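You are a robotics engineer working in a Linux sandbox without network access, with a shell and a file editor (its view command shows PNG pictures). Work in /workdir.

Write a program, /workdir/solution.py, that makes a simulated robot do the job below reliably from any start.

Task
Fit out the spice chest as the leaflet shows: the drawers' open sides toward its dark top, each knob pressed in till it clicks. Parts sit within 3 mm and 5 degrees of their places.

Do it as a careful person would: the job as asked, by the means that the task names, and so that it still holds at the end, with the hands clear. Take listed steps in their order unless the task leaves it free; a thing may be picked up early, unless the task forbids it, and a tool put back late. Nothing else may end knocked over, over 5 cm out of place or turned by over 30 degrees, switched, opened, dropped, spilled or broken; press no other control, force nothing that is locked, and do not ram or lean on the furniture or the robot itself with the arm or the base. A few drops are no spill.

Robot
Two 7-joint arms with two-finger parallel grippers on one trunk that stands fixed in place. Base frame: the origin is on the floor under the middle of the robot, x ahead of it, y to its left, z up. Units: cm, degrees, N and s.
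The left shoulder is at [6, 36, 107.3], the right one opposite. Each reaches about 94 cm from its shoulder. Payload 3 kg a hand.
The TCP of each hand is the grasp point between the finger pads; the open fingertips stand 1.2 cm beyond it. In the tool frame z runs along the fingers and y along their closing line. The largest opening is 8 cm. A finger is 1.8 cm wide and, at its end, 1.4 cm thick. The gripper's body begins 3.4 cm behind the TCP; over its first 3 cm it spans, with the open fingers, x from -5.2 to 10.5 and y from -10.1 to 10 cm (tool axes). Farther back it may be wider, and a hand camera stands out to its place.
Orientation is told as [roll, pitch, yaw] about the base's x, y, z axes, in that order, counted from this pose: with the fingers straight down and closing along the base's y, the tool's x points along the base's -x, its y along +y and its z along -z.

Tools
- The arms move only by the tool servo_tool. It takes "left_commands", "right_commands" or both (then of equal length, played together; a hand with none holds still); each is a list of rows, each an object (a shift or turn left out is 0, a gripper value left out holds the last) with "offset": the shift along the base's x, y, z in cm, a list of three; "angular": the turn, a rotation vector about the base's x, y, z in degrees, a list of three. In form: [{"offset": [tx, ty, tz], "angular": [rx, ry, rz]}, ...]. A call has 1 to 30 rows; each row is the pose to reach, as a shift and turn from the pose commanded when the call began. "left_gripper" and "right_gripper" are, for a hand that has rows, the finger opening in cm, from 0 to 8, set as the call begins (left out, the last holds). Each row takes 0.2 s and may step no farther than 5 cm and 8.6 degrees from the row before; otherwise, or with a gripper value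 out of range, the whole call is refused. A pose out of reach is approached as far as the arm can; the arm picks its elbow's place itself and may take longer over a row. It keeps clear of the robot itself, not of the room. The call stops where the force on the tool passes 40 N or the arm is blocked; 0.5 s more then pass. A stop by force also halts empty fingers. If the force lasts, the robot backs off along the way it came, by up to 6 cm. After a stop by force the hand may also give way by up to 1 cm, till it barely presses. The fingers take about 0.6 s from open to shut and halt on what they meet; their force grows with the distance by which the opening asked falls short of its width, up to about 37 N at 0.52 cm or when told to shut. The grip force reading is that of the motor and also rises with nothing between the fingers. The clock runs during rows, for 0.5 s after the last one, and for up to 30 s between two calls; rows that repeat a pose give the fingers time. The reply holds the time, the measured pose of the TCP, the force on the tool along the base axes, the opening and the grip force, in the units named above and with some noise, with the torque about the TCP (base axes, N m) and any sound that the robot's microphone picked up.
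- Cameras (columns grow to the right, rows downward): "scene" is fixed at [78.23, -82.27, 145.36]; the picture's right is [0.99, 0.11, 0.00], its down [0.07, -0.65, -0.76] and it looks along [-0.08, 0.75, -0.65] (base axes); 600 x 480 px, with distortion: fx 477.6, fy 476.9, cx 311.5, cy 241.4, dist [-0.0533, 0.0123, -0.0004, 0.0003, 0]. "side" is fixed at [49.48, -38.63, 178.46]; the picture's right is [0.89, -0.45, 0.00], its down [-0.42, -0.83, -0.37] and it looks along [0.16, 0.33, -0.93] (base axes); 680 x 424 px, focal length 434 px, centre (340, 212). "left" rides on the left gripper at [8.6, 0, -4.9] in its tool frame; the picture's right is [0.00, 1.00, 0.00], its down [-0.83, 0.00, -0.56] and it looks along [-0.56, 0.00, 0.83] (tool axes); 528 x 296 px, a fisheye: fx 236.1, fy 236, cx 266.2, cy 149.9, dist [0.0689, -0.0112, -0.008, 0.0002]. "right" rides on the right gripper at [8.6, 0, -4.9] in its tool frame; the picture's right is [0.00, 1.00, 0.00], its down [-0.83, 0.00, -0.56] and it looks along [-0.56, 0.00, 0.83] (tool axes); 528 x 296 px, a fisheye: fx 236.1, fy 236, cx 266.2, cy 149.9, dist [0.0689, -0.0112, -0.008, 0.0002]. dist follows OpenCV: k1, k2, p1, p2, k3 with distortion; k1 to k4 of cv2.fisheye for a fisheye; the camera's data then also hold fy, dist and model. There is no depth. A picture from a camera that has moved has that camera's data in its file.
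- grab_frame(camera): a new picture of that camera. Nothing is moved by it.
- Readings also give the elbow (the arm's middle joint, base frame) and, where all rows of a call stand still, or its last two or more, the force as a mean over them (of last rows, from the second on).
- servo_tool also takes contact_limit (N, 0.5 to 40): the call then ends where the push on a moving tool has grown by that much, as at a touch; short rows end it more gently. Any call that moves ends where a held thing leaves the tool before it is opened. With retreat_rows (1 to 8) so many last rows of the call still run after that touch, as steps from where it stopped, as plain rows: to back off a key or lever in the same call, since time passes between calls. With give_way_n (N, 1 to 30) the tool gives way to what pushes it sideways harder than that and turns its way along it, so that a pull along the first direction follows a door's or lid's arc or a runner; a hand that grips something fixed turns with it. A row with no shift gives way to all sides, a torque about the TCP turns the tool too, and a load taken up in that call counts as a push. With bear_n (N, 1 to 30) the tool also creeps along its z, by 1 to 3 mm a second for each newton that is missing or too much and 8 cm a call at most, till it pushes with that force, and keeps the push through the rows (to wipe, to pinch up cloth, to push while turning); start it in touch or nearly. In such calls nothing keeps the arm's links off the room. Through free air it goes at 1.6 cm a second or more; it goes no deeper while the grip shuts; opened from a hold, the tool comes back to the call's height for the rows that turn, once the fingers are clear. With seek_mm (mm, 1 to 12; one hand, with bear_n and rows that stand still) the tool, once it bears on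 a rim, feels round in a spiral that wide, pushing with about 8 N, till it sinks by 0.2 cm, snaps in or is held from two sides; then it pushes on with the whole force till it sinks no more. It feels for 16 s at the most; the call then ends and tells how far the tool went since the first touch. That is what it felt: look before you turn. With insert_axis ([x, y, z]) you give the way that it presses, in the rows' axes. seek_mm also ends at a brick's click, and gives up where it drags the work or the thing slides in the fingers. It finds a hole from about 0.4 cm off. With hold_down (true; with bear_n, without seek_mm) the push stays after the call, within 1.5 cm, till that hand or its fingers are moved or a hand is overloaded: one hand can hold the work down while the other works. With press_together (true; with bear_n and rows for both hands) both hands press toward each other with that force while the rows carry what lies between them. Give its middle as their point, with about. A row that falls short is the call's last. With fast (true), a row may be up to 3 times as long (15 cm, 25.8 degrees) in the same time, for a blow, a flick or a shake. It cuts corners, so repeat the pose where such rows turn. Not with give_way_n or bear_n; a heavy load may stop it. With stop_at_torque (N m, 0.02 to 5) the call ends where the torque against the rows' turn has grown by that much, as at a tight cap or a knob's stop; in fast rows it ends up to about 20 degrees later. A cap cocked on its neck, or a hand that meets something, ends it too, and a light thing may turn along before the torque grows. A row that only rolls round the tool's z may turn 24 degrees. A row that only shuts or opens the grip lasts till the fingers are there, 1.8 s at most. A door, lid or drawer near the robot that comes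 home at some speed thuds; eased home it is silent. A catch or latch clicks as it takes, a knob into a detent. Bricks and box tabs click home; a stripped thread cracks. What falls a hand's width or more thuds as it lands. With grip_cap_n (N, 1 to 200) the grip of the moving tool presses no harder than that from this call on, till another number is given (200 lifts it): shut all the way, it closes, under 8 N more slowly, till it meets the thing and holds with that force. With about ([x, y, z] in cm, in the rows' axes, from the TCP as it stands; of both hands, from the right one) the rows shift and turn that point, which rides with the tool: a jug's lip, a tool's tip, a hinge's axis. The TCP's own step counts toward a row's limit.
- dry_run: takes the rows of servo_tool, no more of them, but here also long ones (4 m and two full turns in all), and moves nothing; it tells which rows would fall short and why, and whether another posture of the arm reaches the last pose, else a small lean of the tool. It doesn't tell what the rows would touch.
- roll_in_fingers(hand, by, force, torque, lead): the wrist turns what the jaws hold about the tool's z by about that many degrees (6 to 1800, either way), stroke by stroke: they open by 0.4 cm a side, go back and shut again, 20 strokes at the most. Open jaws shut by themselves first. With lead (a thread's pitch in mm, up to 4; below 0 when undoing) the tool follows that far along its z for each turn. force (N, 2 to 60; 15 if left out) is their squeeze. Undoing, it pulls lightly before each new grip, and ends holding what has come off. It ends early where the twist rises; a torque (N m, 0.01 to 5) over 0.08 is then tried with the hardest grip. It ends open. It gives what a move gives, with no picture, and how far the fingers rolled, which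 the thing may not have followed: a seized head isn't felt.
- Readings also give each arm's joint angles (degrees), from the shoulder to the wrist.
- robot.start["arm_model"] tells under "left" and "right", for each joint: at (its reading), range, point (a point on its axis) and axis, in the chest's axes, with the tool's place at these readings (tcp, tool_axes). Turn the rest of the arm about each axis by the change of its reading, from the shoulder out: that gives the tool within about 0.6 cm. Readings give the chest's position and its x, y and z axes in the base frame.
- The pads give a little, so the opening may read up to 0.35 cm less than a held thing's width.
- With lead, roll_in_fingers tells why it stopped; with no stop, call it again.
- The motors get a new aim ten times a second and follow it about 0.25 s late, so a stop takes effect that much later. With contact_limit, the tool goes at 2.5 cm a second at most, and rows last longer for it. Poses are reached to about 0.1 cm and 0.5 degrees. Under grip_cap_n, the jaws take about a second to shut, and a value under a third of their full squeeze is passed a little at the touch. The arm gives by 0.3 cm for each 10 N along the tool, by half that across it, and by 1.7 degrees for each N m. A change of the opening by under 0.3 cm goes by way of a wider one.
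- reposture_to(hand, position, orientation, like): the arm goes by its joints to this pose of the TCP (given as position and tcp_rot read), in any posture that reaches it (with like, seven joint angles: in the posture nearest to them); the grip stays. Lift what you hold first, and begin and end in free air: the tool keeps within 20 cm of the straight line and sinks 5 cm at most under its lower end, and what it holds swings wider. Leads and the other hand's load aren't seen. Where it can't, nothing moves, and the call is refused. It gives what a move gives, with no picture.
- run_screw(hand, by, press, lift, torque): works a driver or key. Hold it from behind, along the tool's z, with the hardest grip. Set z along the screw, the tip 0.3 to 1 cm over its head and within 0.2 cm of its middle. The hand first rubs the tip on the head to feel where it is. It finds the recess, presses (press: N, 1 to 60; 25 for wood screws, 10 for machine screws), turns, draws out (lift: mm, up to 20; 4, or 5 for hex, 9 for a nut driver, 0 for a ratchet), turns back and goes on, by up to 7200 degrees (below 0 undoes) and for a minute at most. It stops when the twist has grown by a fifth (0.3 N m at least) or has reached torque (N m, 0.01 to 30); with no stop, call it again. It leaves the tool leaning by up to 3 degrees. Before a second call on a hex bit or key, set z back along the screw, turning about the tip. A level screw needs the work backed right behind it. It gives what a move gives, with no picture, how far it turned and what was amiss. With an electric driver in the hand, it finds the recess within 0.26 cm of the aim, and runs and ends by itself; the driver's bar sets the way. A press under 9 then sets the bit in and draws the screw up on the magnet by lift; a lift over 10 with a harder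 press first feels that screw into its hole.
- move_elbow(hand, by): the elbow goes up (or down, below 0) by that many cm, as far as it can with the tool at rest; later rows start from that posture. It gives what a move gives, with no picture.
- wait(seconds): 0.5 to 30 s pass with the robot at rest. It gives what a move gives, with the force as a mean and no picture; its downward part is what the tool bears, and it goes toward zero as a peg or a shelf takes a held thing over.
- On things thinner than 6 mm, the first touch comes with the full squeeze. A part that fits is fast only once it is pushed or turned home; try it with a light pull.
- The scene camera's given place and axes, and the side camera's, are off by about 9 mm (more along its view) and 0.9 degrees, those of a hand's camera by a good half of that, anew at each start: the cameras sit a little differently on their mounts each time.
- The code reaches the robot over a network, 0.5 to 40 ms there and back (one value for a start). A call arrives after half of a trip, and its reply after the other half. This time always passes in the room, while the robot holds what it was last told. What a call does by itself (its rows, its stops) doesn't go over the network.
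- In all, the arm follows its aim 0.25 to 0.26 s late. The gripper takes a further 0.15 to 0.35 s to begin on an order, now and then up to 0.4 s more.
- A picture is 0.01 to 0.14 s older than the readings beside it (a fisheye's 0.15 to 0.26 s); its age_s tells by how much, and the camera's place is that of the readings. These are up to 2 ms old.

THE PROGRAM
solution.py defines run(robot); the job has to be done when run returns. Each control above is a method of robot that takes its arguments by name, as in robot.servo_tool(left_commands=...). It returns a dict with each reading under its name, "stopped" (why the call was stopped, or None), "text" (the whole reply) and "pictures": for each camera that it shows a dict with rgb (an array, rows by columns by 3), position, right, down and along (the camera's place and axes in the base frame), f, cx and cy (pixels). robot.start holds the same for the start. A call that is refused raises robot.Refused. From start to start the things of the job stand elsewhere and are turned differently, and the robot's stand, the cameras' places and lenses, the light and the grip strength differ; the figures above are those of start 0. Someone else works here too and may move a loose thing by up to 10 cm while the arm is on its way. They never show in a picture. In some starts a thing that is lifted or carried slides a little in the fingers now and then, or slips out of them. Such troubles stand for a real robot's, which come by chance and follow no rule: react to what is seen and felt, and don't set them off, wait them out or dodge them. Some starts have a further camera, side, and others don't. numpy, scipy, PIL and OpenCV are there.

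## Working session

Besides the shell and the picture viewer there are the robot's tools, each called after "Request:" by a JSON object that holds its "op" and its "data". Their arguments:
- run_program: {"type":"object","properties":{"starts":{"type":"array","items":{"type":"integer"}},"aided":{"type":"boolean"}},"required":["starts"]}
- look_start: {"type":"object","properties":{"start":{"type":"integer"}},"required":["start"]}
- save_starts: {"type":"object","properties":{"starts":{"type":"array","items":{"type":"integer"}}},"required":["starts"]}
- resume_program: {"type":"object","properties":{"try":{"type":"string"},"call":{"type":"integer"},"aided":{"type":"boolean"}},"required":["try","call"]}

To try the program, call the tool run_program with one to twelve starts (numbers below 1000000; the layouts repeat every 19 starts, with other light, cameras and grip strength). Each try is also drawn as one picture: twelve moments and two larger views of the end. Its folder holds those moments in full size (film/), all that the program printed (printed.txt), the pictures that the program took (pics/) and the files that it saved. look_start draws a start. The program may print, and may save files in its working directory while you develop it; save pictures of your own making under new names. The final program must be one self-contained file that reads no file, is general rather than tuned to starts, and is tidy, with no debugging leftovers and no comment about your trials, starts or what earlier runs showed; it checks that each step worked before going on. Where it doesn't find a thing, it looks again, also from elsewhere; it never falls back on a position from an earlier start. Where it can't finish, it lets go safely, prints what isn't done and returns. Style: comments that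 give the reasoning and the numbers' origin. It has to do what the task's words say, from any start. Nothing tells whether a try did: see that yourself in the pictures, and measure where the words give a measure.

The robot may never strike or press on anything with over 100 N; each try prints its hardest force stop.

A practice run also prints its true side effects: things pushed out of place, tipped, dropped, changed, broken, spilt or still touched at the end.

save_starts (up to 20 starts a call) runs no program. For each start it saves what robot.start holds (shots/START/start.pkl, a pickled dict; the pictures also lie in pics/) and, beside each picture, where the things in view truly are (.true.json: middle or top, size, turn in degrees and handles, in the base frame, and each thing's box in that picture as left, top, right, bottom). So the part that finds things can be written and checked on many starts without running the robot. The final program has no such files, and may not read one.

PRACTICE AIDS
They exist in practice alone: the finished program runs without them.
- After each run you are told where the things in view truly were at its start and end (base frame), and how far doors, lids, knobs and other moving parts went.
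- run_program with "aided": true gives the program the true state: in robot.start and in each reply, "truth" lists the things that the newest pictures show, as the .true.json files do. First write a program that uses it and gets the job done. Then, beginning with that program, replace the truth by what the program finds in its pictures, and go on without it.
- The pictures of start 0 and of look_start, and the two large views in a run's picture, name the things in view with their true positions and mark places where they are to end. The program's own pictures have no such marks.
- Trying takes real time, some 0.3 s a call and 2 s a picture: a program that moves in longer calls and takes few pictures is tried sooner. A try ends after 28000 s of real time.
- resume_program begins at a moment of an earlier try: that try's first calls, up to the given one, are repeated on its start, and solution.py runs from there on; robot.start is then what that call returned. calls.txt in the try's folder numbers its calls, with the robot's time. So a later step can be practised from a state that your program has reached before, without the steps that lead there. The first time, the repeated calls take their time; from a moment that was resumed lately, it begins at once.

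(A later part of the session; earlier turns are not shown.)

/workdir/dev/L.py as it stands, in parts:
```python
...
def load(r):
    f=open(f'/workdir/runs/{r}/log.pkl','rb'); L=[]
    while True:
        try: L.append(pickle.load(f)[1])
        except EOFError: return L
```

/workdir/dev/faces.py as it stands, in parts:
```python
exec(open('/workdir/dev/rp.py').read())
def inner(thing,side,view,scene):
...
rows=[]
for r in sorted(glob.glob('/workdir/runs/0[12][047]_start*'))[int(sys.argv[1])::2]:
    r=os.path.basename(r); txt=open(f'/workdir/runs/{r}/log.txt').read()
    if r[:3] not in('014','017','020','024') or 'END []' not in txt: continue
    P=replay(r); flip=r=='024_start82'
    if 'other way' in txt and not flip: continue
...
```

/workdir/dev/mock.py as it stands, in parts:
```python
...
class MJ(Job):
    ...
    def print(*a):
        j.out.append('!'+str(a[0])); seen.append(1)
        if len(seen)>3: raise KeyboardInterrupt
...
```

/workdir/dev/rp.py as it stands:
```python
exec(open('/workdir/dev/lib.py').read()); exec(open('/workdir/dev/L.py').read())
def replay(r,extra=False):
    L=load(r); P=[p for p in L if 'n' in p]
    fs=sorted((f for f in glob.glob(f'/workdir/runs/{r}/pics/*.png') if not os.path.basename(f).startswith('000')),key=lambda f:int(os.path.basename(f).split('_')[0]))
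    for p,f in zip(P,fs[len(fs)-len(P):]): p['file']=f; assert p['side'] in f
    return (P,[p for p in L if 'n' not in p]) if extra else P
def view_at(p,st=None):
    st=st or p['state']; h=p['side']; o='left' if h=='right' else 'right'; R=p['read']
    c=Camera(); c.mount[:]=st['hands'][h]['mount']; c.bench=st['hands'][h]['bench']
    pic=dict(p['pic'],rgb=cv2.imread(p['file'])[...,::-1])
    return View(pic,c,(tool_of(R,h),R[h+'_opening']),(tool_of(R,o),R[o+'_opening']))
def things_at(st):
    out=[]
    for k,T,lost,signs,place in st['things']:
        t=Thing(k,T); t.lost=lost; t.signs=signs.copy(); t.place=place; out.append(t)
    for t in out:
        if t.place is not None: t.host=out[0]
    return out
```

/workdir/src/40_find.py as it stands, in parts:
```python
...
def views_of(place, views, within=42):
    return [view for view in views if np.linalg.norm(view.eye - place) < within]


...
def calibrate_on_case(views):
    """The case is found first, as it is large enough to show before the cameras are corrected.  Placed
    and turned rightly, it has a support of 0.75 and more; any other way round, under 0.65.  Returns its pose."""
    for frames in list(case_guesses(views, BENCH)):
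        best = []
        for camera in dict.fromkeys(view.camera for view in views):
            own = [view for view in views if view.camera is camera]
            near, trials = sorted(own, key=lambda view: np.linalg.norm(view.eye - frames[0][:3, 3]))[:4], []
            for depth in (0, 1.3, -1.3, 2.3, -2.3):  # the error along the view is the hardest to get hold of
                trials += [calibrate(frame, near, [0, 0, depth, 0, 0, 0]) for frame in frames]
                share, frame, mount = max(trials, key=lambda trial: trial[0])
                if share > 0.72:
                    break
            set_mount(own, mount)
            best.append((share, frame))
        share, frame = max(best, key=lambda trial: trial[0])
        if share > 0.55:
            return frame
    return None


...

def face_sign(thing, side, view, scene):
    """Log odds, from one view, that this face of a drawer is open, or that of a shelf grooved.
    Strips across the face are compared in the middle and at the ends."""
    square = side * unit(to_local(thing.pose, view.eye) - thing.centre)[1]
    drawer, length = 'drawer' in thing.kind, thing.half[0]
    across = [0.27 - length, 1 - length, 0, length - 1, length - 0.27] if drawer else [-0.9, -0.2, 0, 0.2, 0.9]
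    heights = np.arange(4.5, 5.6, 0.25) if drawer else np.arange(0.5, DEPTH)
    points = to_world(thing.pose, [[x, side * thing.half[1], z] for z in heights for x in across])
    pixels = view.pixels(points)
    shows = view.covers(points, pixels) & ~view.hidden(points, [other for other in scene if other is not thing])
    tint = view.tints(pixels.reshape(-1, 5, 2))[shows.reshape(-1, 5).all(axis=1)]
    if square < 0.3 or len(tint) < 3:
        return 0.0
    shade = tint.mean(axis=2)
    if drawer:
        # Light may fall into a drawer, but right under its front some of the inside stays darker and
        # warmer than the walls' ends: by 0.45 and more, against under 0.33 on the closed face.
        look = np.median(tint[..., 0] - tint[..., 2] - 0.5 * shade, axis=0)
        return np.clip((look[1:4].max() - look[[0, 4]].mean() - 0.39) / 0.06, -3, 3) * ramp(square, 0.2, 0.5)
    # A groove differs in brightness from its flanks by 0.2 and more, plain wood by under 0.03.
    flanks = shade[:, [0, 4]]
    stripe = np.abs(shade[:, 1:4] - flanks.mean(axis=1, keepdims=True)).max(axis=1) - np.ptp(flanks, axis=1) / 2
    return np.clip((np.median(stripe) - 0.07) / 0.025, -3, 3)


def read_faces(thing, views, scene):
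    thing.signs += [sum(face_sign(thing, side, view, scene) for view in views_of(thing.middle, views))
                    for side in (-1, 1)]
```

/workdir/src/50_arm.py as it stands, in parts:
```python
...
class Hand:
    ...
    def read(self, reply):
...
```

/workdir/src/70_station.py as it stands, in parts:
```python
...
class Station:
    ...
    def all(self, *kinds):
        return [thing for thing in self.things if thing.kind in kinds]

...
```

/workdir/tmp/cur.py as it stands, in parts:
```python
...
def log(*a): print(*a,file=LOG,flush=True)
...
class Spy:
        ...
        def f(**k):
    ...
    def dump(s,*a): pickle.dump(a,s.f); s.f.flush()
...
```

```bash
cd /workdir && cat src/10_head.py src/20_shapes.py src/25_kit.py
```

```text
"""Fit out the spice chest: two shelves, two dividers, five drawers and five knobs.

Units are cm, degrees and N.  A pose is a 4 x 4 matrix in the robot's base frame.
"""
import collections
import functools
import itertools

import cv2
import numpy as np
from scipy import ndimage
from scipy.spatial import cKDTree
from scipy.spatial.transform import Rotation

cv2.setNumThreads(1)

TABLE = 74.0  # height of the bench top
UP = np.array([0, 0, 1.0])


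# ---------------------------------------------------------------------------------------------
# Poses
# ---------------------------------------------------------------------------------------------
def pose(position=(0, 0, 0), turn=(0, 0, 0)):
    """Pose from a position and a rotation vector."""
    result = np.eye(4)
    result[:3, :3] = Rotation.from_rotvec(turn, degrees=True).as_matrix()
    result[:3, 3] = position
    return result


def level_pose(x, y, z, yaw):
    return pose((x, y, z), (0, 0, yaw))


def inverse(frame):
    return np.linalg.inv(frame)


def rigid(frame):
    """The pose with the rounding errors of many products taken out of its axes."""
    return pose(frame[:3, 3], Rotation.from_matrix(frame[:3, :3]).as_rotvec(degrees=True))


def to_world(frame, points):
    return np.asarray(points, float) @ frame[:3, :3].T + frame[:3, 3]


def to_local(frame, points):
    return (np.asarray(points, float) - frame[:3, 3]) @ frame[:3, :3]


def shifted(frames, shift):
    result = frames.copy()
    result[..., :3, 3] += shift
    return result


def turn_between(first, second):
    """Rotation vector, in base axes, that takes the first pose's axes to the second's."""
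    return Rotation.from_matrix(second[:3, :3] @ first[:3, :3].T).as_rotvec(degrees=True)


def yaw_of(frame):
    return np.degrees(np.arctan2(frame[1, 0], frame[0, 0]))


def tilt_of(frame):
    return np.degrees(np.arccos(np.clip(frame[2, 2], -1, 1)))


def wrapped(angle):
    return (angle + 180) % 360 - 180


def ramp(value, low, high):
    return np.clip((value - low) / (high - low), 0, 1)


def unit(vectors):
    return vectors / (np.linalg.norm(vectors, axis=-1, keepdims=True) + 1e-12)


# ---------------------------------------------------------------------------------------------
# Shapes.  All sizes were measured on the kit in close-up pictures.  Each shape stands on z = 0
# with its middle on the z axis; +y is the side that has to face the chest's dark top.
# ---------------------------------------------------------------------------------------------
def box(x0, x1, y0, y1, z0, z1):
    return np.sort([[x0, y0, z0], [x1, y1, z1]], axis=0).astype(float)


def depth_in(boxes, points):
    """For each point and box: how far the point lies inside it (negative: outside)."""
    points = points[:, None]
    return np.minimum(points - boxes[:, 0], boxes[:, 1] - points).min(axis=2)


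class Boards:
    """A thing made of boxes.  Boxes in `darker` are of another wood, so their joints show."""

    def __init__(self, boxes, darker=(), holes=(), spacing=0.4):
        self.boxes = np.array(list(boxes) + list(darker))
        self.low, self.high = self.boxes[:, 0].min(axis=0), self.boxes[:, 1].max(axis=0)
        wood = np.array([1] * len(boxes) + [2] * len(darker))
        points, tangents = [], []
        for corners, axis in itertools.product(self.boxes, range(3)):
            across = [k for k in range(3) if k != axis]
            count = max(1, int((corners[1, axis] - corners[0, axis]) / spacing))
            for sides in itertools.product((0, 1), repeat=2):
                line = np.zeros((count, 3))
                line[:, axis] = np.linspace(*corners[:, axis], 2 * count + 1)[1::2]
                line[:, across] = corners[sides, across]
                # Probe the four quarters round the edge: it shows unless it is buried or lies
                # in a flat face of one wood.
                quarters = []
                for signs in itertools.product((-0.01, 0.01), repeat=2):
                    probe = line.copy()
                    probe[:, across] += signs
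                    quarters.append(((depth_in(self.boxes, probe) > 0) * wood).max(axis=1))
                quarters = np.array(quarters)
                filled = (quarters > 0).sum(axis=0)
                shows = (filled % 2 == 1) | ((filled == 2) & (quarters.sum(axis=0) == 3))
                points += list(line[shows])
                tangents += [np.eye(3)[axis]] * shows.sum()
        for x, y, radius in holes:
            for angle in np.radians(np.arange(0, 360, 30)):
                points.append([x + radius * np.cos(angle), y + radius * np.sin(angle), self.high[2]])
                tangents.append([-np.sin(angle), np.cos(angle), 0])
        self.points, self.tangents = np.array(points), np.array(tangents)
        spots = []
        for (corners, kind), axis, side in itertools.product(zip(self.boxes, wood), range(3), (0, 1)):
            lines = [np.linspace(low, high, 2 * int(1 + (high - low) / 2) + 1)[1::2] for low, high in corners.T]
            lines[axis] = [corners[side, axis] + (0.01 if side else -0.01)]
            spots += [[*spot, *np.eye(3)[axis] * (2 * side - 1), kind] for spot in itertools.product(*lines)]
        self.spots = np.array(spots)[depth_in(self.boxes, np.array(spots)[:, :3]).max(axis=1) < 0]

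    def faces(self, eye):
        """Points on the faces that can be seen well from `eye`, and which of them are of the darker wood."""
        spots = self.spots[(unit(eye - self.spots[:, :3]) * self.spots[:, 3:6]).sum(axis=1) > 0.25]
        spots = spots[~behind(self.boxes, eye, spots[:, :3])]
        return spots[:, :3], spots[:, 6] == 2

    def edges(self, eye):
        """Points on the edges that can be seen from `eye`, and the edges' directions there."""
        shows = ~behind(self.boxes, eye, self.points)
        return self.points[shows], self.tangents[shows]


class Turned:
    """A thing turned on a lathe, as convex pieces given by (height, radius) pairs."""

    def __init__(self, pieces):
        angles = np.radians(np.arange(0, 360, 10))
        self.pieces = [np.array([[r * np.cos(a), r * np.sin(a), z] for z, r in piece for a in angles])
                       for piece in pieces]
        self.points = np.vstack(self.pieces)
        self.low, self.high = self.points.min(axis=0), self.points.max(axis=0)
        self.boxes = np.array([[p.min(axis=0), p.max(axis=0)] for p in self.pieces]) * [0.9, 0.9, 1]

    def faces(self, eye):
        """Points that lie well within the outline from every side.  All of it is of dark wood."""
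        points = np.array([[0, 0, 0.7], [0, 0, 1.2], [0, 0, 1.8], [0, 0, 2.6]]
                          + [[x, y, 2.3] for x in (-0.4, 0.4) for y in (-0.4, 0.4)])
        return points, np.ones(len(points), bool)

    def edges(self, eye):
        """Points on the outline as seen from `eye`, and the outline's directions there."""
        ahead = unit((self.low + self.high) / 2 - eye)
        sideways = unit(np.cross(ahead, np.eye(3)[np.argmin(np.abs(ahead))]))
        axes = np.array([sideways, np.cross(ahead, sideways)]).T
        distance = np.linalg.norm(eye)

        def flat(points):
            return ((points - eye) @ axes / ((points - eye) @ ahead)[:, None] * distance).astype(np.float32)

        hulls = [piece[cv2.convexHull(flat(piece), returnPoints=False)[:, 0]] for piece in self.pieces]
        points, tangents = [], []
        for hull in hulls:
            ring = np.vstack([hull, hull[:1]])
            way = np.r_[0, np.cumsum(np.linalg.norm(np.diff(flat(ring), axis=0), axis=1))]
            stops = np.arange(0.05, way[-1], 0.16)
            on = np.array([np.interp(stops, way, ring[:, k]) for k in range(3)]).T
            along = unit(np.diff(ring, axis=0))[np.searchsorted(way, stops) - 1]
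            others = [flat(other) for other in hulls if other is not hull]
            outer = [all(cv2.pointPolygonTest(other, tuple(map(float, p)), True) < -0.04 for other in others)
                     for p in flat(on)]
            points.append(on[outer])
            tangents.append(along[outer])
        return np.vstack(points), np.vstack(tangents)


def behind(boxes, eye, points):
    """Which points one of the boxes hides from the eye.  The boxes are shaved by 0.02 so that
    they do not hide their own edges."""
    rays = points - eye
    rays = np.where(np.abs(rays) < 1e-9, 1e-9, rays)[:, None]
    first, second = (boxes[:, 0] + 0.02 - eye) / rays, (boxes[:, 1] - 0.02 - eye) / rays
    enter, leave = np.minimum(first, second).max(axis=2), np.maximum(first, second).min(axis=2)
    return ((enter < leave) & (enter < 1) & (leave > 0)).any(axis=1)


FLOOR, RIM = 0.58, 7.58  # heights of the inside of the case's back panel and of its walls
DEPTH = 7.0  # height of every shelf, divider and drawer
SHELF_Y = 2.7  # the shelves' grooves lie this far to either side of the case's middle
REST_FLOOR = 0.7  # height of the bottom of the three slots in the rest


def case_shape():
    """The case lies on its back: 15.2 x 15.4 inside, walls 1.2 thick, a dark top and dark feet."""
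    walls = [box(-8.8, 8.8, -8.9, 8.9, 0, FLOOR), box(-7.6, 7.6, -8.9, -7.7, FLOOR, RIM),
             box(-0.33, 0.33, 7.92, 8.9, FLOOR, RIM)]
    dark = [box(-9.53, 9.53, 8.9, 9.83, 0, 8.15)]
    for side in (-1, 1):
        walls += [box(side * 8.0, side * 8.8, -8.9, 8.9, FLOOR, RIM), box(side * 0.33, side * 7.6, 7.7, 8.9, FLOOR, RIM)]
        for y0, y1 in ((-8.9, -SHELF_Y - 0.43), (-SHELF_Y + 0.43, SHELF_Y - 0.43), (SHELF_Y + 0.43, 8.9)):
            walls.append(box(side * 7.6, side * 8.0, y0, y1, FLOOR, RIM))
        dark.append(box(side * 5.24, side * 8.8, -9.8, -8.9, 0, RIM))
    return Boards(walls, dark, spacing=0.6)


def shelf_shape(grooved_sides):
    """15.9 x 0.8, with a groove 0.66 wide and 0.22 deep down the middle of the given faces."""
    web = [side * (0.18 if side in grooved_sides else 0.4) for side in (-1, 1)]
    return Boards([box(-7.95, -0.33, -0.4, 0.4, 0, DEPTH), box(0.33, 7.95, -0.4, 0.4, 0, DEPTH),
                   box(-7.95, 7.95, *web, 0, DEPTH)])


def drawer_shape(half_length):
    """A drawer stands on its back, with its red front up and its open side toward +y."""
    x, y, foot, front = half_length - 0.02, 2.23, 0.2, 5.8  # the back's edges are bevelled by `foot`
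    sides = [box(side * x, side * (x - 0.48), -y, y, foot, front) for side in (-1, 1)]
    return Boards(sides + [box(-x, x, -y, -y + 0.4, foot, front), box(-x, x, -y, y, foot, 0.45)],
                  [box(-half_length, half_length, -2.26, 2.26, front, DEPTH)], holes=[(0, 0, 0.32)])


SHAPES = {
    'case': case_shape(),
    'lower shelf': shelf_shape((1,)),
    'upper shelf': shelf_shape((-1, 1)),
    'divider': Boards([box(-2.5, 2.5, -0.3, 0.3, 0, DEPTH)], spacing=0.3),
    'small drawer': drawer_shape(3.57),
    'wide drawer': drawer_shape(7.52),
    'knob': Turned([[(0, 0.3), (0.9, 0.33)], [(0.9, 0.64), (1.1, 0.63), (1.5, 0.42)],
                    [(1.5, 0.42), (2.0, 0.91), (2.6, 0.92), (2.85, 0.65), (3.0, 0.2)]]),
    'rest': Boards([box(-6, 6, -8.5, 8.5, 0, REST_FLOOR)]
                   + [box(-6, 6, side * y0, side * y1, 0, 2.5) for side in (-1, 1) for y0, y1 in ((0.5, 5.5), (6.5, 8.5))],
                   spacing=0.6),
    'rack': Boards([box(-10.5, 10.5, -2.2, 2.2, 0, 1.9)], holes=[(4.2 * k, 0, 0.32) for k in range(-2, 3)],
                   spacing=0.6),
}
HEAD, HEAD_RADIUS, PEG = 2.3, 0.92, 0.9  # of a knob: height of its head's middle, its radius, its peg's length
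LYING = 76  # degrees from upright, for a knob that lies on its head and its collar
BOARDS = ('lower shelf', 'upper shelf', 'divider')


class Thing:
    """A thing of the job, where it is believed to be."""

    def __init__(self, kind, frame):
        self.kind, self.shape, self.pose = kind, SHAPES[kind], frame
        self.centre, self.half = (self.shape.low + self.shape.high) / 2, (self.shape.high - self.shape.low) / 2
        self.radius = np.linalg.norm(self.half)
        self.host = None  # the case, once it is in there
        self.place = None  # its pose in the case, once it is on its way there
        self.signs = np.zeros(2)  # log odds that its -y and its +y face is open, or grooved
        self.lost = False  # it is not where `pose` says, and has yet to be found
        self.home = False  # it has been felt to be all the way down in its place

    @property
    def middle(self):
        return to_world(self.pose, self.centre)

    @property
    def corners(self):
        return to_world(self.pose, list(itertools.product(*zip(self.shape.low, self.shape.high))))

    @property
    def top(self):
        """The point straight above its middle."""
        return self.middle + UP * (self.half / (np.abs(self.pose[2, :3]) + 1e-9)).min()

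    @property
    def upright(self):
        return (abs(self.pose[2, 2]) if self.kind in BOARDS else self.pose[2, 2]) > 0.99

    @property
    def bounds(self):
        return np.array([[self.shape.low, self.shape.high]])

    def half_turn(self, axis):
        """A half turn about one of the axes through its middle, in its own frame."""
        return pose(self.centre) @ pose(turn=180 * np.eye(3)[axis]) @ pose(-self.centre)

    def symmetries(self):
        """The turns, in its own frame, that leave it as it was."""
        if self.kind == 'knob':
            return [level_pose(0, 0, 0, yaw) for yaw in range(0, 360, 30)]
        axes = {'lower shelf': (1,), 'upper shelf': (0, 1, 2), 'divider': (0, 1, 2)}.get(self.kind, ())
        return [np.eye(4)] + [self.half_turn(axis) for axis in axes]

    def stances(self, rank):
        """Ways to leave it on the bench with its middle over the origin: upright, or one or two regrasps
        short of that.  The last resort is to leave it as it is turned."""
        if self.kind == 'knob':  # one that stands on its head is tipped until it rolls over
            turns = [[(0, 0, 0)], [(0, LYING, 0)], [(0, 115, 0)]]
        else:
            turns = [[(0, 0, 0)], [(0, 90, 0), (0, -90, 0)], [(90, 0, 0), (-90, 0, 0)] + [(180, 0, 0)] * ('drawer' in self.kind)]
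        turns.append([turn_between(np.eye(4), self.pose)])
        frames = [pose(turn=turn) @ pose(-self.centre * [1, 1, rank > 0]) for turn in turns[rank]]
        return [shifted(frame, (TABLE - min(0, to_world(frame, self.shape.points)[:, 2].min())) * UP) for frame in frames]

    def better_stances(self):
        """All poses that are nearer to upright than its own."""
        ranks = [np.array([stance @ turn for stance in self.stances(rank) for turn in self.symmetries()]) for rank in range(3)]
        return np.vstack(ranks[:max(1, np.argmax([(frames[:, 2, :3] @ self.pose[2, :3]).max() for frames in ranks]))])

    def bedded(self):
        """The pose in which it would lie on the bare bench, and how far it has to tip for that."""
        up, options = self.pose[2, :3], []
        for stance in self.stances(0) + self.stances(1) + self.stances(2) * (self.kind != 'knob'):
            for wanted in (stance @ self.symmetries())[:, 2, :3]:
                if self.kind == 'knob':  # it may have rolled any way about its axis
                    wanted = unit(up * [1, 1, 0]) * np.hypot(*wanted[:2]) + wanted[2] * UP
                angle = np.degrees(np.arccos(np.clip(up @ wanted, -1, 1)))
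                turn = pose(np.r_[self.middle[:2], to_world(stance, self.centre)[2]], angle * unit(np.cross(self.pose[:3, :3] @ wanted, UP)))
                options.append((turn @ pose(-self.middle) @ self.pose, angle))
        return min(options, key=lambda option: option[1])

    def bed_down(self):
        """If it very nearly rests on the bench, take it that it does."""
        frame, angle = self.bedded()
        if angle < (14 if self.kind == 'knob' else 4.5) and abs(self.middle - to_world(frame, self.centre))[2] < 0.35:
            self.pose = frame

    def turn_round(self):
        """Exchange the beliefs about its two faces."""
        self.pose, self.signs = self.pose @ self.half_turn(2), self.signs[::-1].copy()


# The leaflet's steps in their order, with the places of the parts in the case's frame.
STEPS = {'lower shelf': [pose((0, -SHELF_Y, FLOOR))],
         'upper shelf': [pose((0, SHELF_Y, FLOOR))],
         'divider': [level_pose(0, y, FLOOR, 90) for y in (0, 2 * SHELF_Y)],
         'small drawer': [pose((x, y, FLOOR)) for y in (0, 2 * SHELF_Y) for x in (-3.95, 3.95)],
         'wide drawer': [pose((0, -2 * SHELF_Y, FLOOR))]}
STEPS['knob'] = [place @ pose((0, 0, DEPTH - PEG)) for place in STEPS['small drawer'] + STEPS['wide drawer']]


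def entry_of(kind):
    """How far above its seat a part meets its opening."""
    return PEG if kind == 'knob' else DEPTH


# The hand in the tool frame, from the stated spans and from pictures of it: body, the box on its
# back, camera, camera stalk, flange; then the three parts of each finger, shut.
HAND = np.array([box(-2.2, 2.2, -10.2, 10.2, -5.4, -3.4), box(-3.2, 3.2, -10.2, 10.2, -10.5, -5.4),
                 box(-5.3, -2, -2, 2, -8.5, -4.3), box(6.3, 10.8, -2, 2, -8.5, -3.3), box(2, 7, -1, 1, -10, -6),
                 box(-5.5, 5.5, -5.5, 5.5, -26, -10.5)]
                + [box(-x, x, 0, side * y, z0, z1) for side in (-1, 1)
                   for x, y, z0, z1 in ((0.9, 1.5, -0.6, 1.2), (1.05, 2.3, -1.9, -0.6), (1.1, 3.0, -3.4, -1.9))])
FINGER_SIDE = np.repeat([0, -1, 1], [6, 3, 3])
FINGERS = FINGER_SIDE != 0
FINGERTIP = 1.2  # beyond the TCP


def hand_boxes(opening):
    """The hand's boxes for one opening, or for an array of them."""
    return HAND + np.multiply.outer(opening, FINGER_SIDE / 2)[..., None, None] * [0, 1, 0]
```

```bash
cd /workdir && cat > tmp/fe.py <<'E'
exec(open('/workdir/dev/rp.py').read())
new=face_sign
ns=dict(globals()); src=open('/workdir/old/src_024/40_find.py').read(); exec(src[src.index('def face_sign'):src.index('def read_faces')],ns); old=ns['face_sign']
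out=[]
for r in sorted(glob.glob('/workdir/runs/0[12][047]_start*'))[int(sys.argv[1])::2]:
    r=os.path.basename(r); txt=open(f'/workdir/runs/{r}/log.txt').read()
    if r[:3] not in('014','017','020','024') or 'END []' not in txt: continue
    flip=r=='024_start82'
    if 'other way' in txt and not flip: continue
    P=replay(r)
    first=[p for p in P if p['state']['front'] is not None and not any(t[2] for t in p['state']['things'])]
    st0=[p for p in first if all(t[3][1]-t[3][0]>4 for t in p['state']['things'] if 'drawer' in t[0])][0]
    st=st0['state']; th=things_at(st); V=[view_at(p,st) for p in P[:16]]
    for t in th:
        if 'drawer' in t.kind:
            out.append((r,t.kind,*[round(float(sum(f(t,s,v,th) for v in views_of(t.middle,V))),1) for f in (old,new) for s in (-1,1)]))
pickle.dump(out,open(f'/workdir/tmp/fe{sys.argv[1]}.pkl','wb'))
E
(python3 tmp/fe.py 0 & python3 tmp/fe.py 1; wait); python3 - <<'E'
import pickle,numpy as np
o=sum([pickle.load(open(f'/workdir/tmp/fe{k}.pkl','rb')) for k in (0,1)],[])
A=np.array([r[2:] for r in o]); print(len(A))
for n,d in(('old',A[:,1]-A[:,0]),('new',A[:,3]-A[:,2])): print(n,np.sort(d)[:14].round(1),(d<=4).mean())
for r in sorted(o,key=lambda r:r[5]-r[4])[:8]: print(r)
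E
```

```text
130
old [-2.3 -0.4 -0.1 -0.1  0.   0.   0.   0.   0.   0.   0.   0.1  0.3  0.4] 0.47692307692307695
new [-0.5  0.   0.   0.   1.8  1.8  1.9  1.9  2.   2.1  2.3  2.3  2.6  2.8] 0.23076923076923078
('020_start72', 'small drawer', 0.0, -0.1, 0.0, -0.5)
('017_start67', 'small drawer', 0.0, 0.0, 0.0, 0.0)
('020_start73', 'small drawer', 0.0, 0.0, 0.0, 0.0)
('024_start86', 'small drawer', 0.0, 0.0, 0.0, 0.0)
('024_start87', 'small drawer', -0.3, 0.0, -1.8, 0.0)
('020_start73', 'wide drawer', -0.9, 0.0, -1.8, 0.0)
('020_start70', 'wide drawer', -0.4, 0.0, -1.9, 0.0)
('024_start82', 'small drawer', -0.4, 0.0, -1.9, 0.0)
```

```bash
cd /workdir && cat src/27_room.py src/50_arm.py
```

```text
# ---------------------------------------------------------------------------------------------
# Room and reach.  A solid is a box in the base frame: its three axes, its middle and its half sides.
# ---------------------------------------------------------------------------------------------
def solids(boxes, frames):
    """Boxes (..., B, 2, 3) given in frames (..., 4, 4), as solids (..., B, 5, 3)."""
    axes = np.swapaxes(frames[..., :3, :3], -1, -2)
    middles = boxes.mean(axis=-2) @ axes + frames[..., None, :3, 3]
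    result = np.empty(middles.shape[:-1] + (5, 3), np.float32)
    result[..., :3, :], result[..., 3, :] = axes[..., None, :, :], middles
    result[..., 4, :] = (boxes[..., 1, :] - boxes[..., 0, :]) / 2
    return result


NOTHING = np.empty((0, 5, 3), np.float32)


def solids_of(things):
    return np.concatenate([solids(thing.shape.boxes, thing.pose) for thing in things] + [NOTHING])


def grown(shapes, margin):
    result = shapes.copy()
    result[..., 4, :] += margin
    return result


def gaps(groups, others, enough=3.0):
    """For each group of solids (N, B, 5, 3), the least gap to any of the others (M, 5, 3), by
    separating axes; negative where they overlap.  Gaps over `enough` are not worked out."""
    result = np.full(len(groups), enough)
    spans = [(np.abs(shapes[..., :3, :]) * shapes[..., 4, :, None]).sum(axis=-2) for shapes in (groups, others)]
    near = np.ones(groups.shape[:2] + (len(others),), bool)
    for k in range(3):
        near &= np.abs(groups[:, :, None, 3, k] - others[:, 3, k]) < spans[0][:, :, None, k] + spans[1][:, k] + enough
    group, member, other = np.nonzero(near)
    first, second = groups[group, member], others[other]
    turn = first[:, :3] @ second[:, :3].transpose(0, 2, 1)
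    size, a, b = np.abs(turn), first[:, 4], second[:, 4]
    way = np.einsum('nij,nj->ni', first[:, :3], second[:, 3] - first[:, 3])
    gap = np.maximum((np.abs(way) - a - np.einsum('nij,nj->ni', size, b)).max(axis=1),
                     (np.abs(np.einsum('ni,nij->nj', way, turn)) - b - np.einsum('ni,nij->nj', a, size)).max(axis=1))
    for i, j in itertools.product(range(3), repeat=2):
        (i1, i2), (j1, j2) = ((i + 1) % 3, (i + 2) % 3), ((j + 1) % 3, (j + 2) % 3)
        apart = (np.abs(way[:, i2] * turn[:, i1, j] - way[:, i1] * turn[:, i2, j]) - a[:, i1] * size[:, i2, j]
                 - a[:, i2] * size[:, i1, j] - b[:, j1] * size[:, i, j2] - b[:, j2] * size[:, i, j1])
        sine = np.hypot(turn[:, i1, j], turn[:, i2, j])
        gap = np.maximum(gap, np.where(sine > 0.05, apart / (sine + 1e-9), -np.inf))
    np.minimum.at(result, group, gap)
    return result


def block(*limits):
    return solids(box(*limits)[None], np.eye(4))


BENCH_TOP = block(45, 130, -130, 80, TABLE - 20, TABLE)
LEAFLET = block(100, 130, -130, 80, TABLE, 102)  # it leans away at the back of the bench


def walls_at(left):
    """What stands round the bench: the leaflet, and the wall on the left, which runs on past the robot."""
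    return np.concatenate([LEAFLET, block(-10, 130, left, 90, TABLE, 200)])


SHOULDER = {'left': np.array([6, 36, 107.3]), 'right': np.array([6, -36, 107.3])}
# The wrist lies 20.7 behind the TCP and 8.8 off the tool's axis, toward the shoulder, and the arm
# stretches until it is 71.9 from the shoulder.
WRIST_BACK, WRIST_OFF, STRETCH = 20.7, 8.8, 71.7
FOLDED = 42  # with the wrist nearer than this, the elbow swings back and may go out to the wall
UPPER_ARM, FOREARM, CRANK = 32.7, 39.3, np.radians(12)  # the forearm's axis passes above the elbow joint
ROLL_MIDDLE, ROLL_RANGE = {'left': -45, 'right': 45}, 152  # the last joint's, counted from the wrist's side
MOST_LEAN = 55  # of the tool; up to here these figures agree with the arm's readings


def posture(side, tools):
    """For tool poses: the wrist's place, the last joint's turn from its middle, and the tool's lean."""
    axis = tools[..., :3, 2]
    back = tools[..., :3, 3] - WRIST_BACK * axis
    inward = SHOULDER[side] - back - [0, 0, 10]  # the forearm bends down onto the tool, not up
    inward = unit(inward - (inward * axis).sum(axis=-1, keepdims=True) * axis)
    roll = np.degrees(np.arctan2((inward * tools[..., :3, 1]).sum(axis=-1), (inward * tools[..., :3, 0]).sum(axis=-1)))
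    return back + WRIST_OFF * inward, wrapped(roll - ROLL_MIDDLE[side]), np.degrees(np.arccos(np.clip(-axis[..., 2], -1, 1)))


def stretch(side, tools):
    return np.linalg.norm(posture(side, tools)[0] - SHOULDER[side], axis=-1)


def upright_stretch(side, points):
    """The stretch with the fingers straight down at these points."""
    way = np.asarray(points) - SHOULDER[side]
    return np.hypot(np.hypot(way[..., 0], way[..., 1]) - WRIST_OFF, way[..., 2] + WRIST_BACK)


def forearm_slant(length):
    """The angle between the forearm and the line from the shoulder to the wrist, when that is this long."""
    return np.arccos(np.clip((length ** 2 + FOREARM ** 2 - UPPER_ARM ** 2) / (2 * length * FOREARM), -1, 1)) + CRANK


def strain(side, tools, most_lean=MOST_LEAN):
    """What tool poses cost: leaning, and nearness to the arm's limits.  Infinite beyond them."""
    wrist, roll, lean = posture(side, tools)
    line, length = unit(wrist - SHOULDER[side]), np.linalg.norm(wrist - SHOULDER[side], axis=-1)
    cost = (lean / 25) ** 2 + ramp(length, STRETCH - 2.2, STRETCH) + ramp(np.abs(roll), ROLL_RANGE - 40, ROLL_RANGE)
    # The wrist may flip over where the tool comes to point higher than the forearm.
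    slant = forearm_slant(length)[..., None]
    above = np.sin(slant) * line + np.cos(slant) * unit(UP - line * line[..., 2:])
    cost += 2 * ramp((above * tools[..., :3, 2]).sum(axis=-1), -0.2, 0.3)
    return np.where((length > STRETCH) | (length < FOLDED) | (np.abs(roll) > ROLL_RANGE) | (lean > most_lean), np.inf, cost)


def swivel_of(side, tool, elbow):
    """How far the elbow has swung about the line from the shoulder to the wrist, from its highest place."""
    line = unit(posture(side, tool)[0] - SHOULDER[side])
    level = unit(np.cross(UP, line))
    return np.arctan2(level @ (elbow - SHOULDER[side]), np.cross(line, level) @ (elbow - SHOULDER[side]))


def arm_solids(side, tools, opening, swivel=0.0):
    """Hand, wrist and forearm at tool poses (N, 4, 4), with the margins that they have to keep."""
    hand = grown(solids(hand_boxes(opening), tools), np.where(FINGERS, 0.05, 0.4)[:, None])
    axis, wrist = tools[:, :3, 2], posture(side, tools)[0]
    for _ in range(2):  # the wrist lies in the plane of the forearm and the tool's axis
        line, length = unit(wrist - SHOULDER[side]), np.linalg.norm(wrist - SHOULDER[side], axis=1, keepdims=True)
        level = unit(np.cross(UP, line))
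        slant = forearm_slant(length)
        forearm = np.sin(slant) * (np.cos(swivel) * np.cross(line, level) + np.sin(swivel) * level) - np.cos(slant) * line
        hinge = unit(np.cross(axis, forearm))
        wrist = tools[:, :3, 3] - WRIST_BACK * axis + WRIST_OFF * np.cross(hinge, axis)
    frames = np.tile(np.eye(4), (2, len(tools), 1, 1))
    for frame, along in zip(frames, (forearm, np.cross(hinge, axis))):
        frame[:, :3] = np.stack([along, hinge, np.cross(along, hinge), wrist], axis=2)
    # The forearm ends in a plate on the side toward the other arm; at the elbow it bulges the other way.
    inner = {'left': -1, 'right': 1}[side]
    forearm = np.array([box(14, 44, -5.5, 5.5, -5.5, 5.5), box(-4.5, 24, 0, 12 * inner, -4.5, 4.5),
                        box(34, 42, 0, -10.5 * inner, -3, 3)])
    return np.concatenate([hand, solids(forearm, frames[0]), solids(box(-13, 4.5, -5.5, 5.5, -8, 5)[None], frames[1])], axis=1)


# ---------------------------------------------------------------------------------------------
# Arms
# ---------------------------------------------------------------------------------------------
DOWNWARD = pose(turn=(0, 180, 0))  # the tool at roll, pitch and yaw 0
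ROW_SHIFT, ROW_TURN = 4.6, 8.0  # a little under what servo_tool allows for one row
MOST_SWIVEL = np.radians(10)  # takes the elbow up to 4 cm aside


class Mishap(Exception):
    """A step did not go as planned.  The things round `place` have to be looked at again."""

    def __init__(self, message, place=None):
        super().__init__(message)
        self.place = place


def tool_pose(position, yaw, lean=(0, 0)):
    """Fingers down, turned by `yaw`, then leant by a rotation vector about the base's x and y."""
    return pose(position, (*lean, 0)) @ pose(turn=(0, 0, yaw)) @ DOWNWARD


def tool_angles(side, tool):
    """The lean and yaw of tool_pose(), with the yaw unwound to the turn that this arm would make."""
    up = -tool[:3, 2]
    lean = unit(np.array([-up[1], up[0]])) * np.degrees(np.arccos(np.clip(up[2], -1, 1)))
    yaw = yaw_of(pose(turn=(*-lean, 0)) @ tool @ DOWNWARD)
    outward = tool[:3, 3] - SHOULDER[side]
    middle = np.degrees(np.arctan2(outward[1], outward[0])) + ROLL_MIDDLE[side] + posture(side, tool)[1]
    return np.r_[lean, middle + wrapped(yaw - middle)]


def drawn_back(tools, distance):
    return tools @ pose((0, 0, -distance))


def backed_off(tool, distance):
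    """The tool drawn off a thing between its fingers, as steeply upward as they allow."""
    return shifted(tool, distance * unit(UP - tool[2, 1] * tool[:3, 1]))


def raised(side, tool, height):
    """The tool lifted to a height, and drawn toward the shoulder as far as its reach then demands."""
    tool = shifted(tool, max(0.0, height - tool[2, 3]) * UP)
    inward = unit((SHOULDER[side] - tool[:3, 3]) * [1, 1, 0])
    return shifted(tool, 1.1 * max(0.0, stretch(side, tool) - STRETCH - 0.1) * inward)


def between(first, second, share):
    step = pose(turn=share * turn_between(first, second))
    result = step @ first
    result[:3, 3] = first[:3, 3] + share * (second[:3, 3] - first[:3, 3])
    return result


def nearest_on(path, frame):
    """The pose along a path of poses that comes nearest to this one's place."""
    points = np.array(path)[:, :3, 3]
    legs = np.diff(points, axis=0)
    shares = np.clip(((frame[:3, 3] - points[:-1]) * legs).sum(axis=1) / ((legs ** 2).sum(axis=1) + 1e-9), 0, 1)
    k = np.linalg.norm(points[:-1] + shares[:, None] * legs - frame[:3, 3], axis=1).argmin()
    return between(path[k], path[k + 1], shares[k])


class Hand:
    """One arm: its last readings, the pose that it was last told, and what it holds."""

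    def __init__(self, robot, side):
        self.robot, self.side, self.camera, self.other = robot, side, Camera(), None
        self.held, self.hold, self.width = None, None, 0.0  # a thing, its pose in the tool frame, its width there
        self.failures = []  # tool poses at which something went wrong
        self.clicked = False  # since this was last cleared
        self.cramped = False  # the arm has got into a posture in which its joints run out of travel
        self.read(robot.start)
        self.aim = self.tool.copy()

    def read(self, reply):
        self.reply = reply
        self.tool = np.eye(4)
        self.tool[:3, :3] = Rotation.from_euler('xyz', reply[self.side + '_tcp_rot'], degrees=True).as_matrix()
        self.tool[:3, 3] = reply[self.side + '_position']
        self.tool = self.tool @ DOWNWARD
        self.swivel = swivel_of(self.side, self.tool, reply[self.side + '_elbow'])
        # The first and the fifth joint stay within 90 degrees, unless the shoulder or the wrist has flipped over.
        flipped = np.abs(reply[self.side + '_joint angles'])[[0, 4]].max() > 110
        self.cramped |= flipped or 'at its end' in reply['text']
        self.opening = reply[self.side + '_opening']
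        self.clicked |= 'snap' in reply['text']
        if self.held:
            thing, before = self.held, self.held.middle
            thing.pose = self.tool @ self.hold
            if self.opening < self.width - 0.35 or 'left the tool' in reply['text']:
                self.held, self.aim, thing.lost = None, self.tool.copy(), True
                way = before - thing.middle  # the hand has gone on by some 10 cm before a loss is noticed
                thing.pose = shifted(thing.pose, min(10, np.linalg.norm(way)) * unit(way))
                thing.pose[2, 3] += TABLE - thing.corners[:, 2].min()
                raise Mishap(f'the {thing.kind} slipped out of the fingers', thing.middle)

    def call(self, control, **arguments):
        try:
            self.read(control(**arguments))
        except self.robot.Refused as refusal:
            raise Mishap(f'a move was refused: {refusal}') from None

    def play(self, poses, opening=None, **options):
        """Send poses as rows.  Returns why the arm stopped early, or None."""
        for start in range(0, len(poses), 30):
            part = poses[start:start + 30]
            rows = {self.side + '_commands': [
                {'offset': (row[:3, 3] - self.aim[:3, 3]).tolist(), 'angular': turn_between(self.aim, row).tolist()}
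                for row in part]}
            if opening is not None:
                rows[self.side + '_gripper'] = float(opening)
            self.call(self.robot.servo_tool, **rows, **options)
            stopped, text = self.reply['stopped'], self.reply['text']
            if "on the row's line" in text:
                self.aim = nearest_on([self.aim] + part, self.tool)
            elif stopped or 'bear_n' in options or 'out of reach' in text:  # the robot now counts from where it is
                self.aim = self.tool.copy()
            else:
                self.aim = part[-1].copy()
                continue
            return stopped if stopped or start + 30 >= len(poses) else self.move(poses[-1], **options)
        return None

    def route(self, stops, pace, here):
        """Rows from a pose through the stops, easing in and out of each leg."""
        rows = []
        for stop in stops:
            first, last = (np.r_[frame[:3, 3], tool_angles(self.side, frame)] for frame in (here, stop))
            change = last - first
            turn = np.linalg.norm(change[3:5]) + abs(change[5])
            count = int(np.ceil(max(np.linalg.norm(change[:3]) / ROW_SHIFT, turn / ROW_TURN, 1e-3) / pace))
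            shares = [1] if count == 1 else (np.arange(count + 1) + 0.5).clip(0, count) / count
            for share in shares:
                state = first + share * change
                rows.append(tool_pose(state[:3], state[5], state[3:5]))
            here = stop
        return rows

    def move(self, *stops, pace=1.0, **options):
        return self.play(self.route(stops, pace, self.aim), **options)

    def roam(self, stops, opening, wall):
        """A long move.  As the wrist turns, the arm lets its elbow drift aside by up to 1 cm a row, toward
        the wall or down onto the things.  So it goes in stages, and the elbow is raised in between."""
        rows = self.route(stops, 1.0, self.aim)
        while rows:
            count = int(max(4, gaps(self.solids(), wall, 15.0)[0]))
            if stopped := self.play(rows[:count], opening):
                return stopped
            if abs(self.swivel) > MOST_SWIVEL:
                self.call(self.robot.move_elbow, hand=self.side, by=20)
            rows, opening = self.route(rows[count:count + 1], 1.05, self.aim) + rows[count + 1:], None
        return None

    def uncramp(self):
        """Go by the joints to the posture of the start, high above the bench and far from the wall."""
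        self.move(raised(self.side, self.aim, 102))
        self.call(self.robot.reposture_to, hand=self.side, position=[60, SHOULDER[self.side][1] / 2, 106],
                  orientation=[0, 0, 0], like=list(self.robot.start[self.side + '_joint angles']))
        self.aim, self.cramped = self.tool.copy(), False

    def pause(self):
        """Let the arm come to rest.  Rows count from the pose last commanded, which is not reported,
        so `aim` is drawn toward the readings: only in part where sticking joints explain the miss."""
        self.read(self.robot.wait(seconds=0.5))
        shift, turn = self.tool[:3, 3] - self.aim[:3, 3], turn_between(self.aim, self.tool)
        self.aim = between(self.aim, self.tool, 0.3 if np.linalg.norm(shift) < 0.3 and np.linalg.norm(turn) < 1 else 1)

    def settle(self, target):
        """Go to a pose as exactly as the joints allow."""
        self.move(target, pace=0.4)
        for _ in range(2):
            self.pause()
            if np.linalg.norm(target[:2, 3] - self.tool[:2, 3]) < 0.12:
                break
            self.move(target)

    def creep(self, depth, force):
        """Straight down until a touch.  A stop acts 0.25 s late, so the rows are only 1 mm long."""
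        steps = np.linspace(0, depth, min(30, int(np.ceil(depth / 0.1))) + 1)[1:]
        return self.play([shifted(self.aim, -step * UP) for step in steps], contact_limit=force)

    def set_opening(self, opening):
        return self.play([self.aim], opening=opening)

    def look(self):
        """A picture, once the arm has come to rest: it is up to 0.26 s older than its readings."""
        self.pause()
        picture = self.robot.grab_frame(camera=self.side)['pictures'][self.side]
        return View(picture, self.camera, (self.tool, self.opening), (self.other.tool, self.other.opening))

    def reluctance(self, tools):
        """An added cost for tool poses at or under those that have failed, so that another way is tried."""
        cost = 0.0
        for failure in self.failures:
            near = np.linalg.norm((tools[..., :3, 3] - failure[:3, 3]) * [1, 1, 0.15], axis=-1) < 2.5
            cost = cost + 2 * near * ((tools[..., :3, :3] * failure[:3, :3]).sum(axis=(-1, -2)) > 2.9)
        return cost

    def solids(self, tools=None, opening=None):
        """The arm and what it holds: where it is, or at other poses with the elbow raised."""
        tools, swivel = (self.tool[None], self.swivel) if tools is None else (np.array(tools), 0.0)
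        parts = [arm_solids(self.side, tools, max(self.opening, opening or 0), swivel)]
        if self.held:
            parts.append(solids(self.held.bounds, tools @ self.hold))
        return np.concatenate(parts, axis=1)
```

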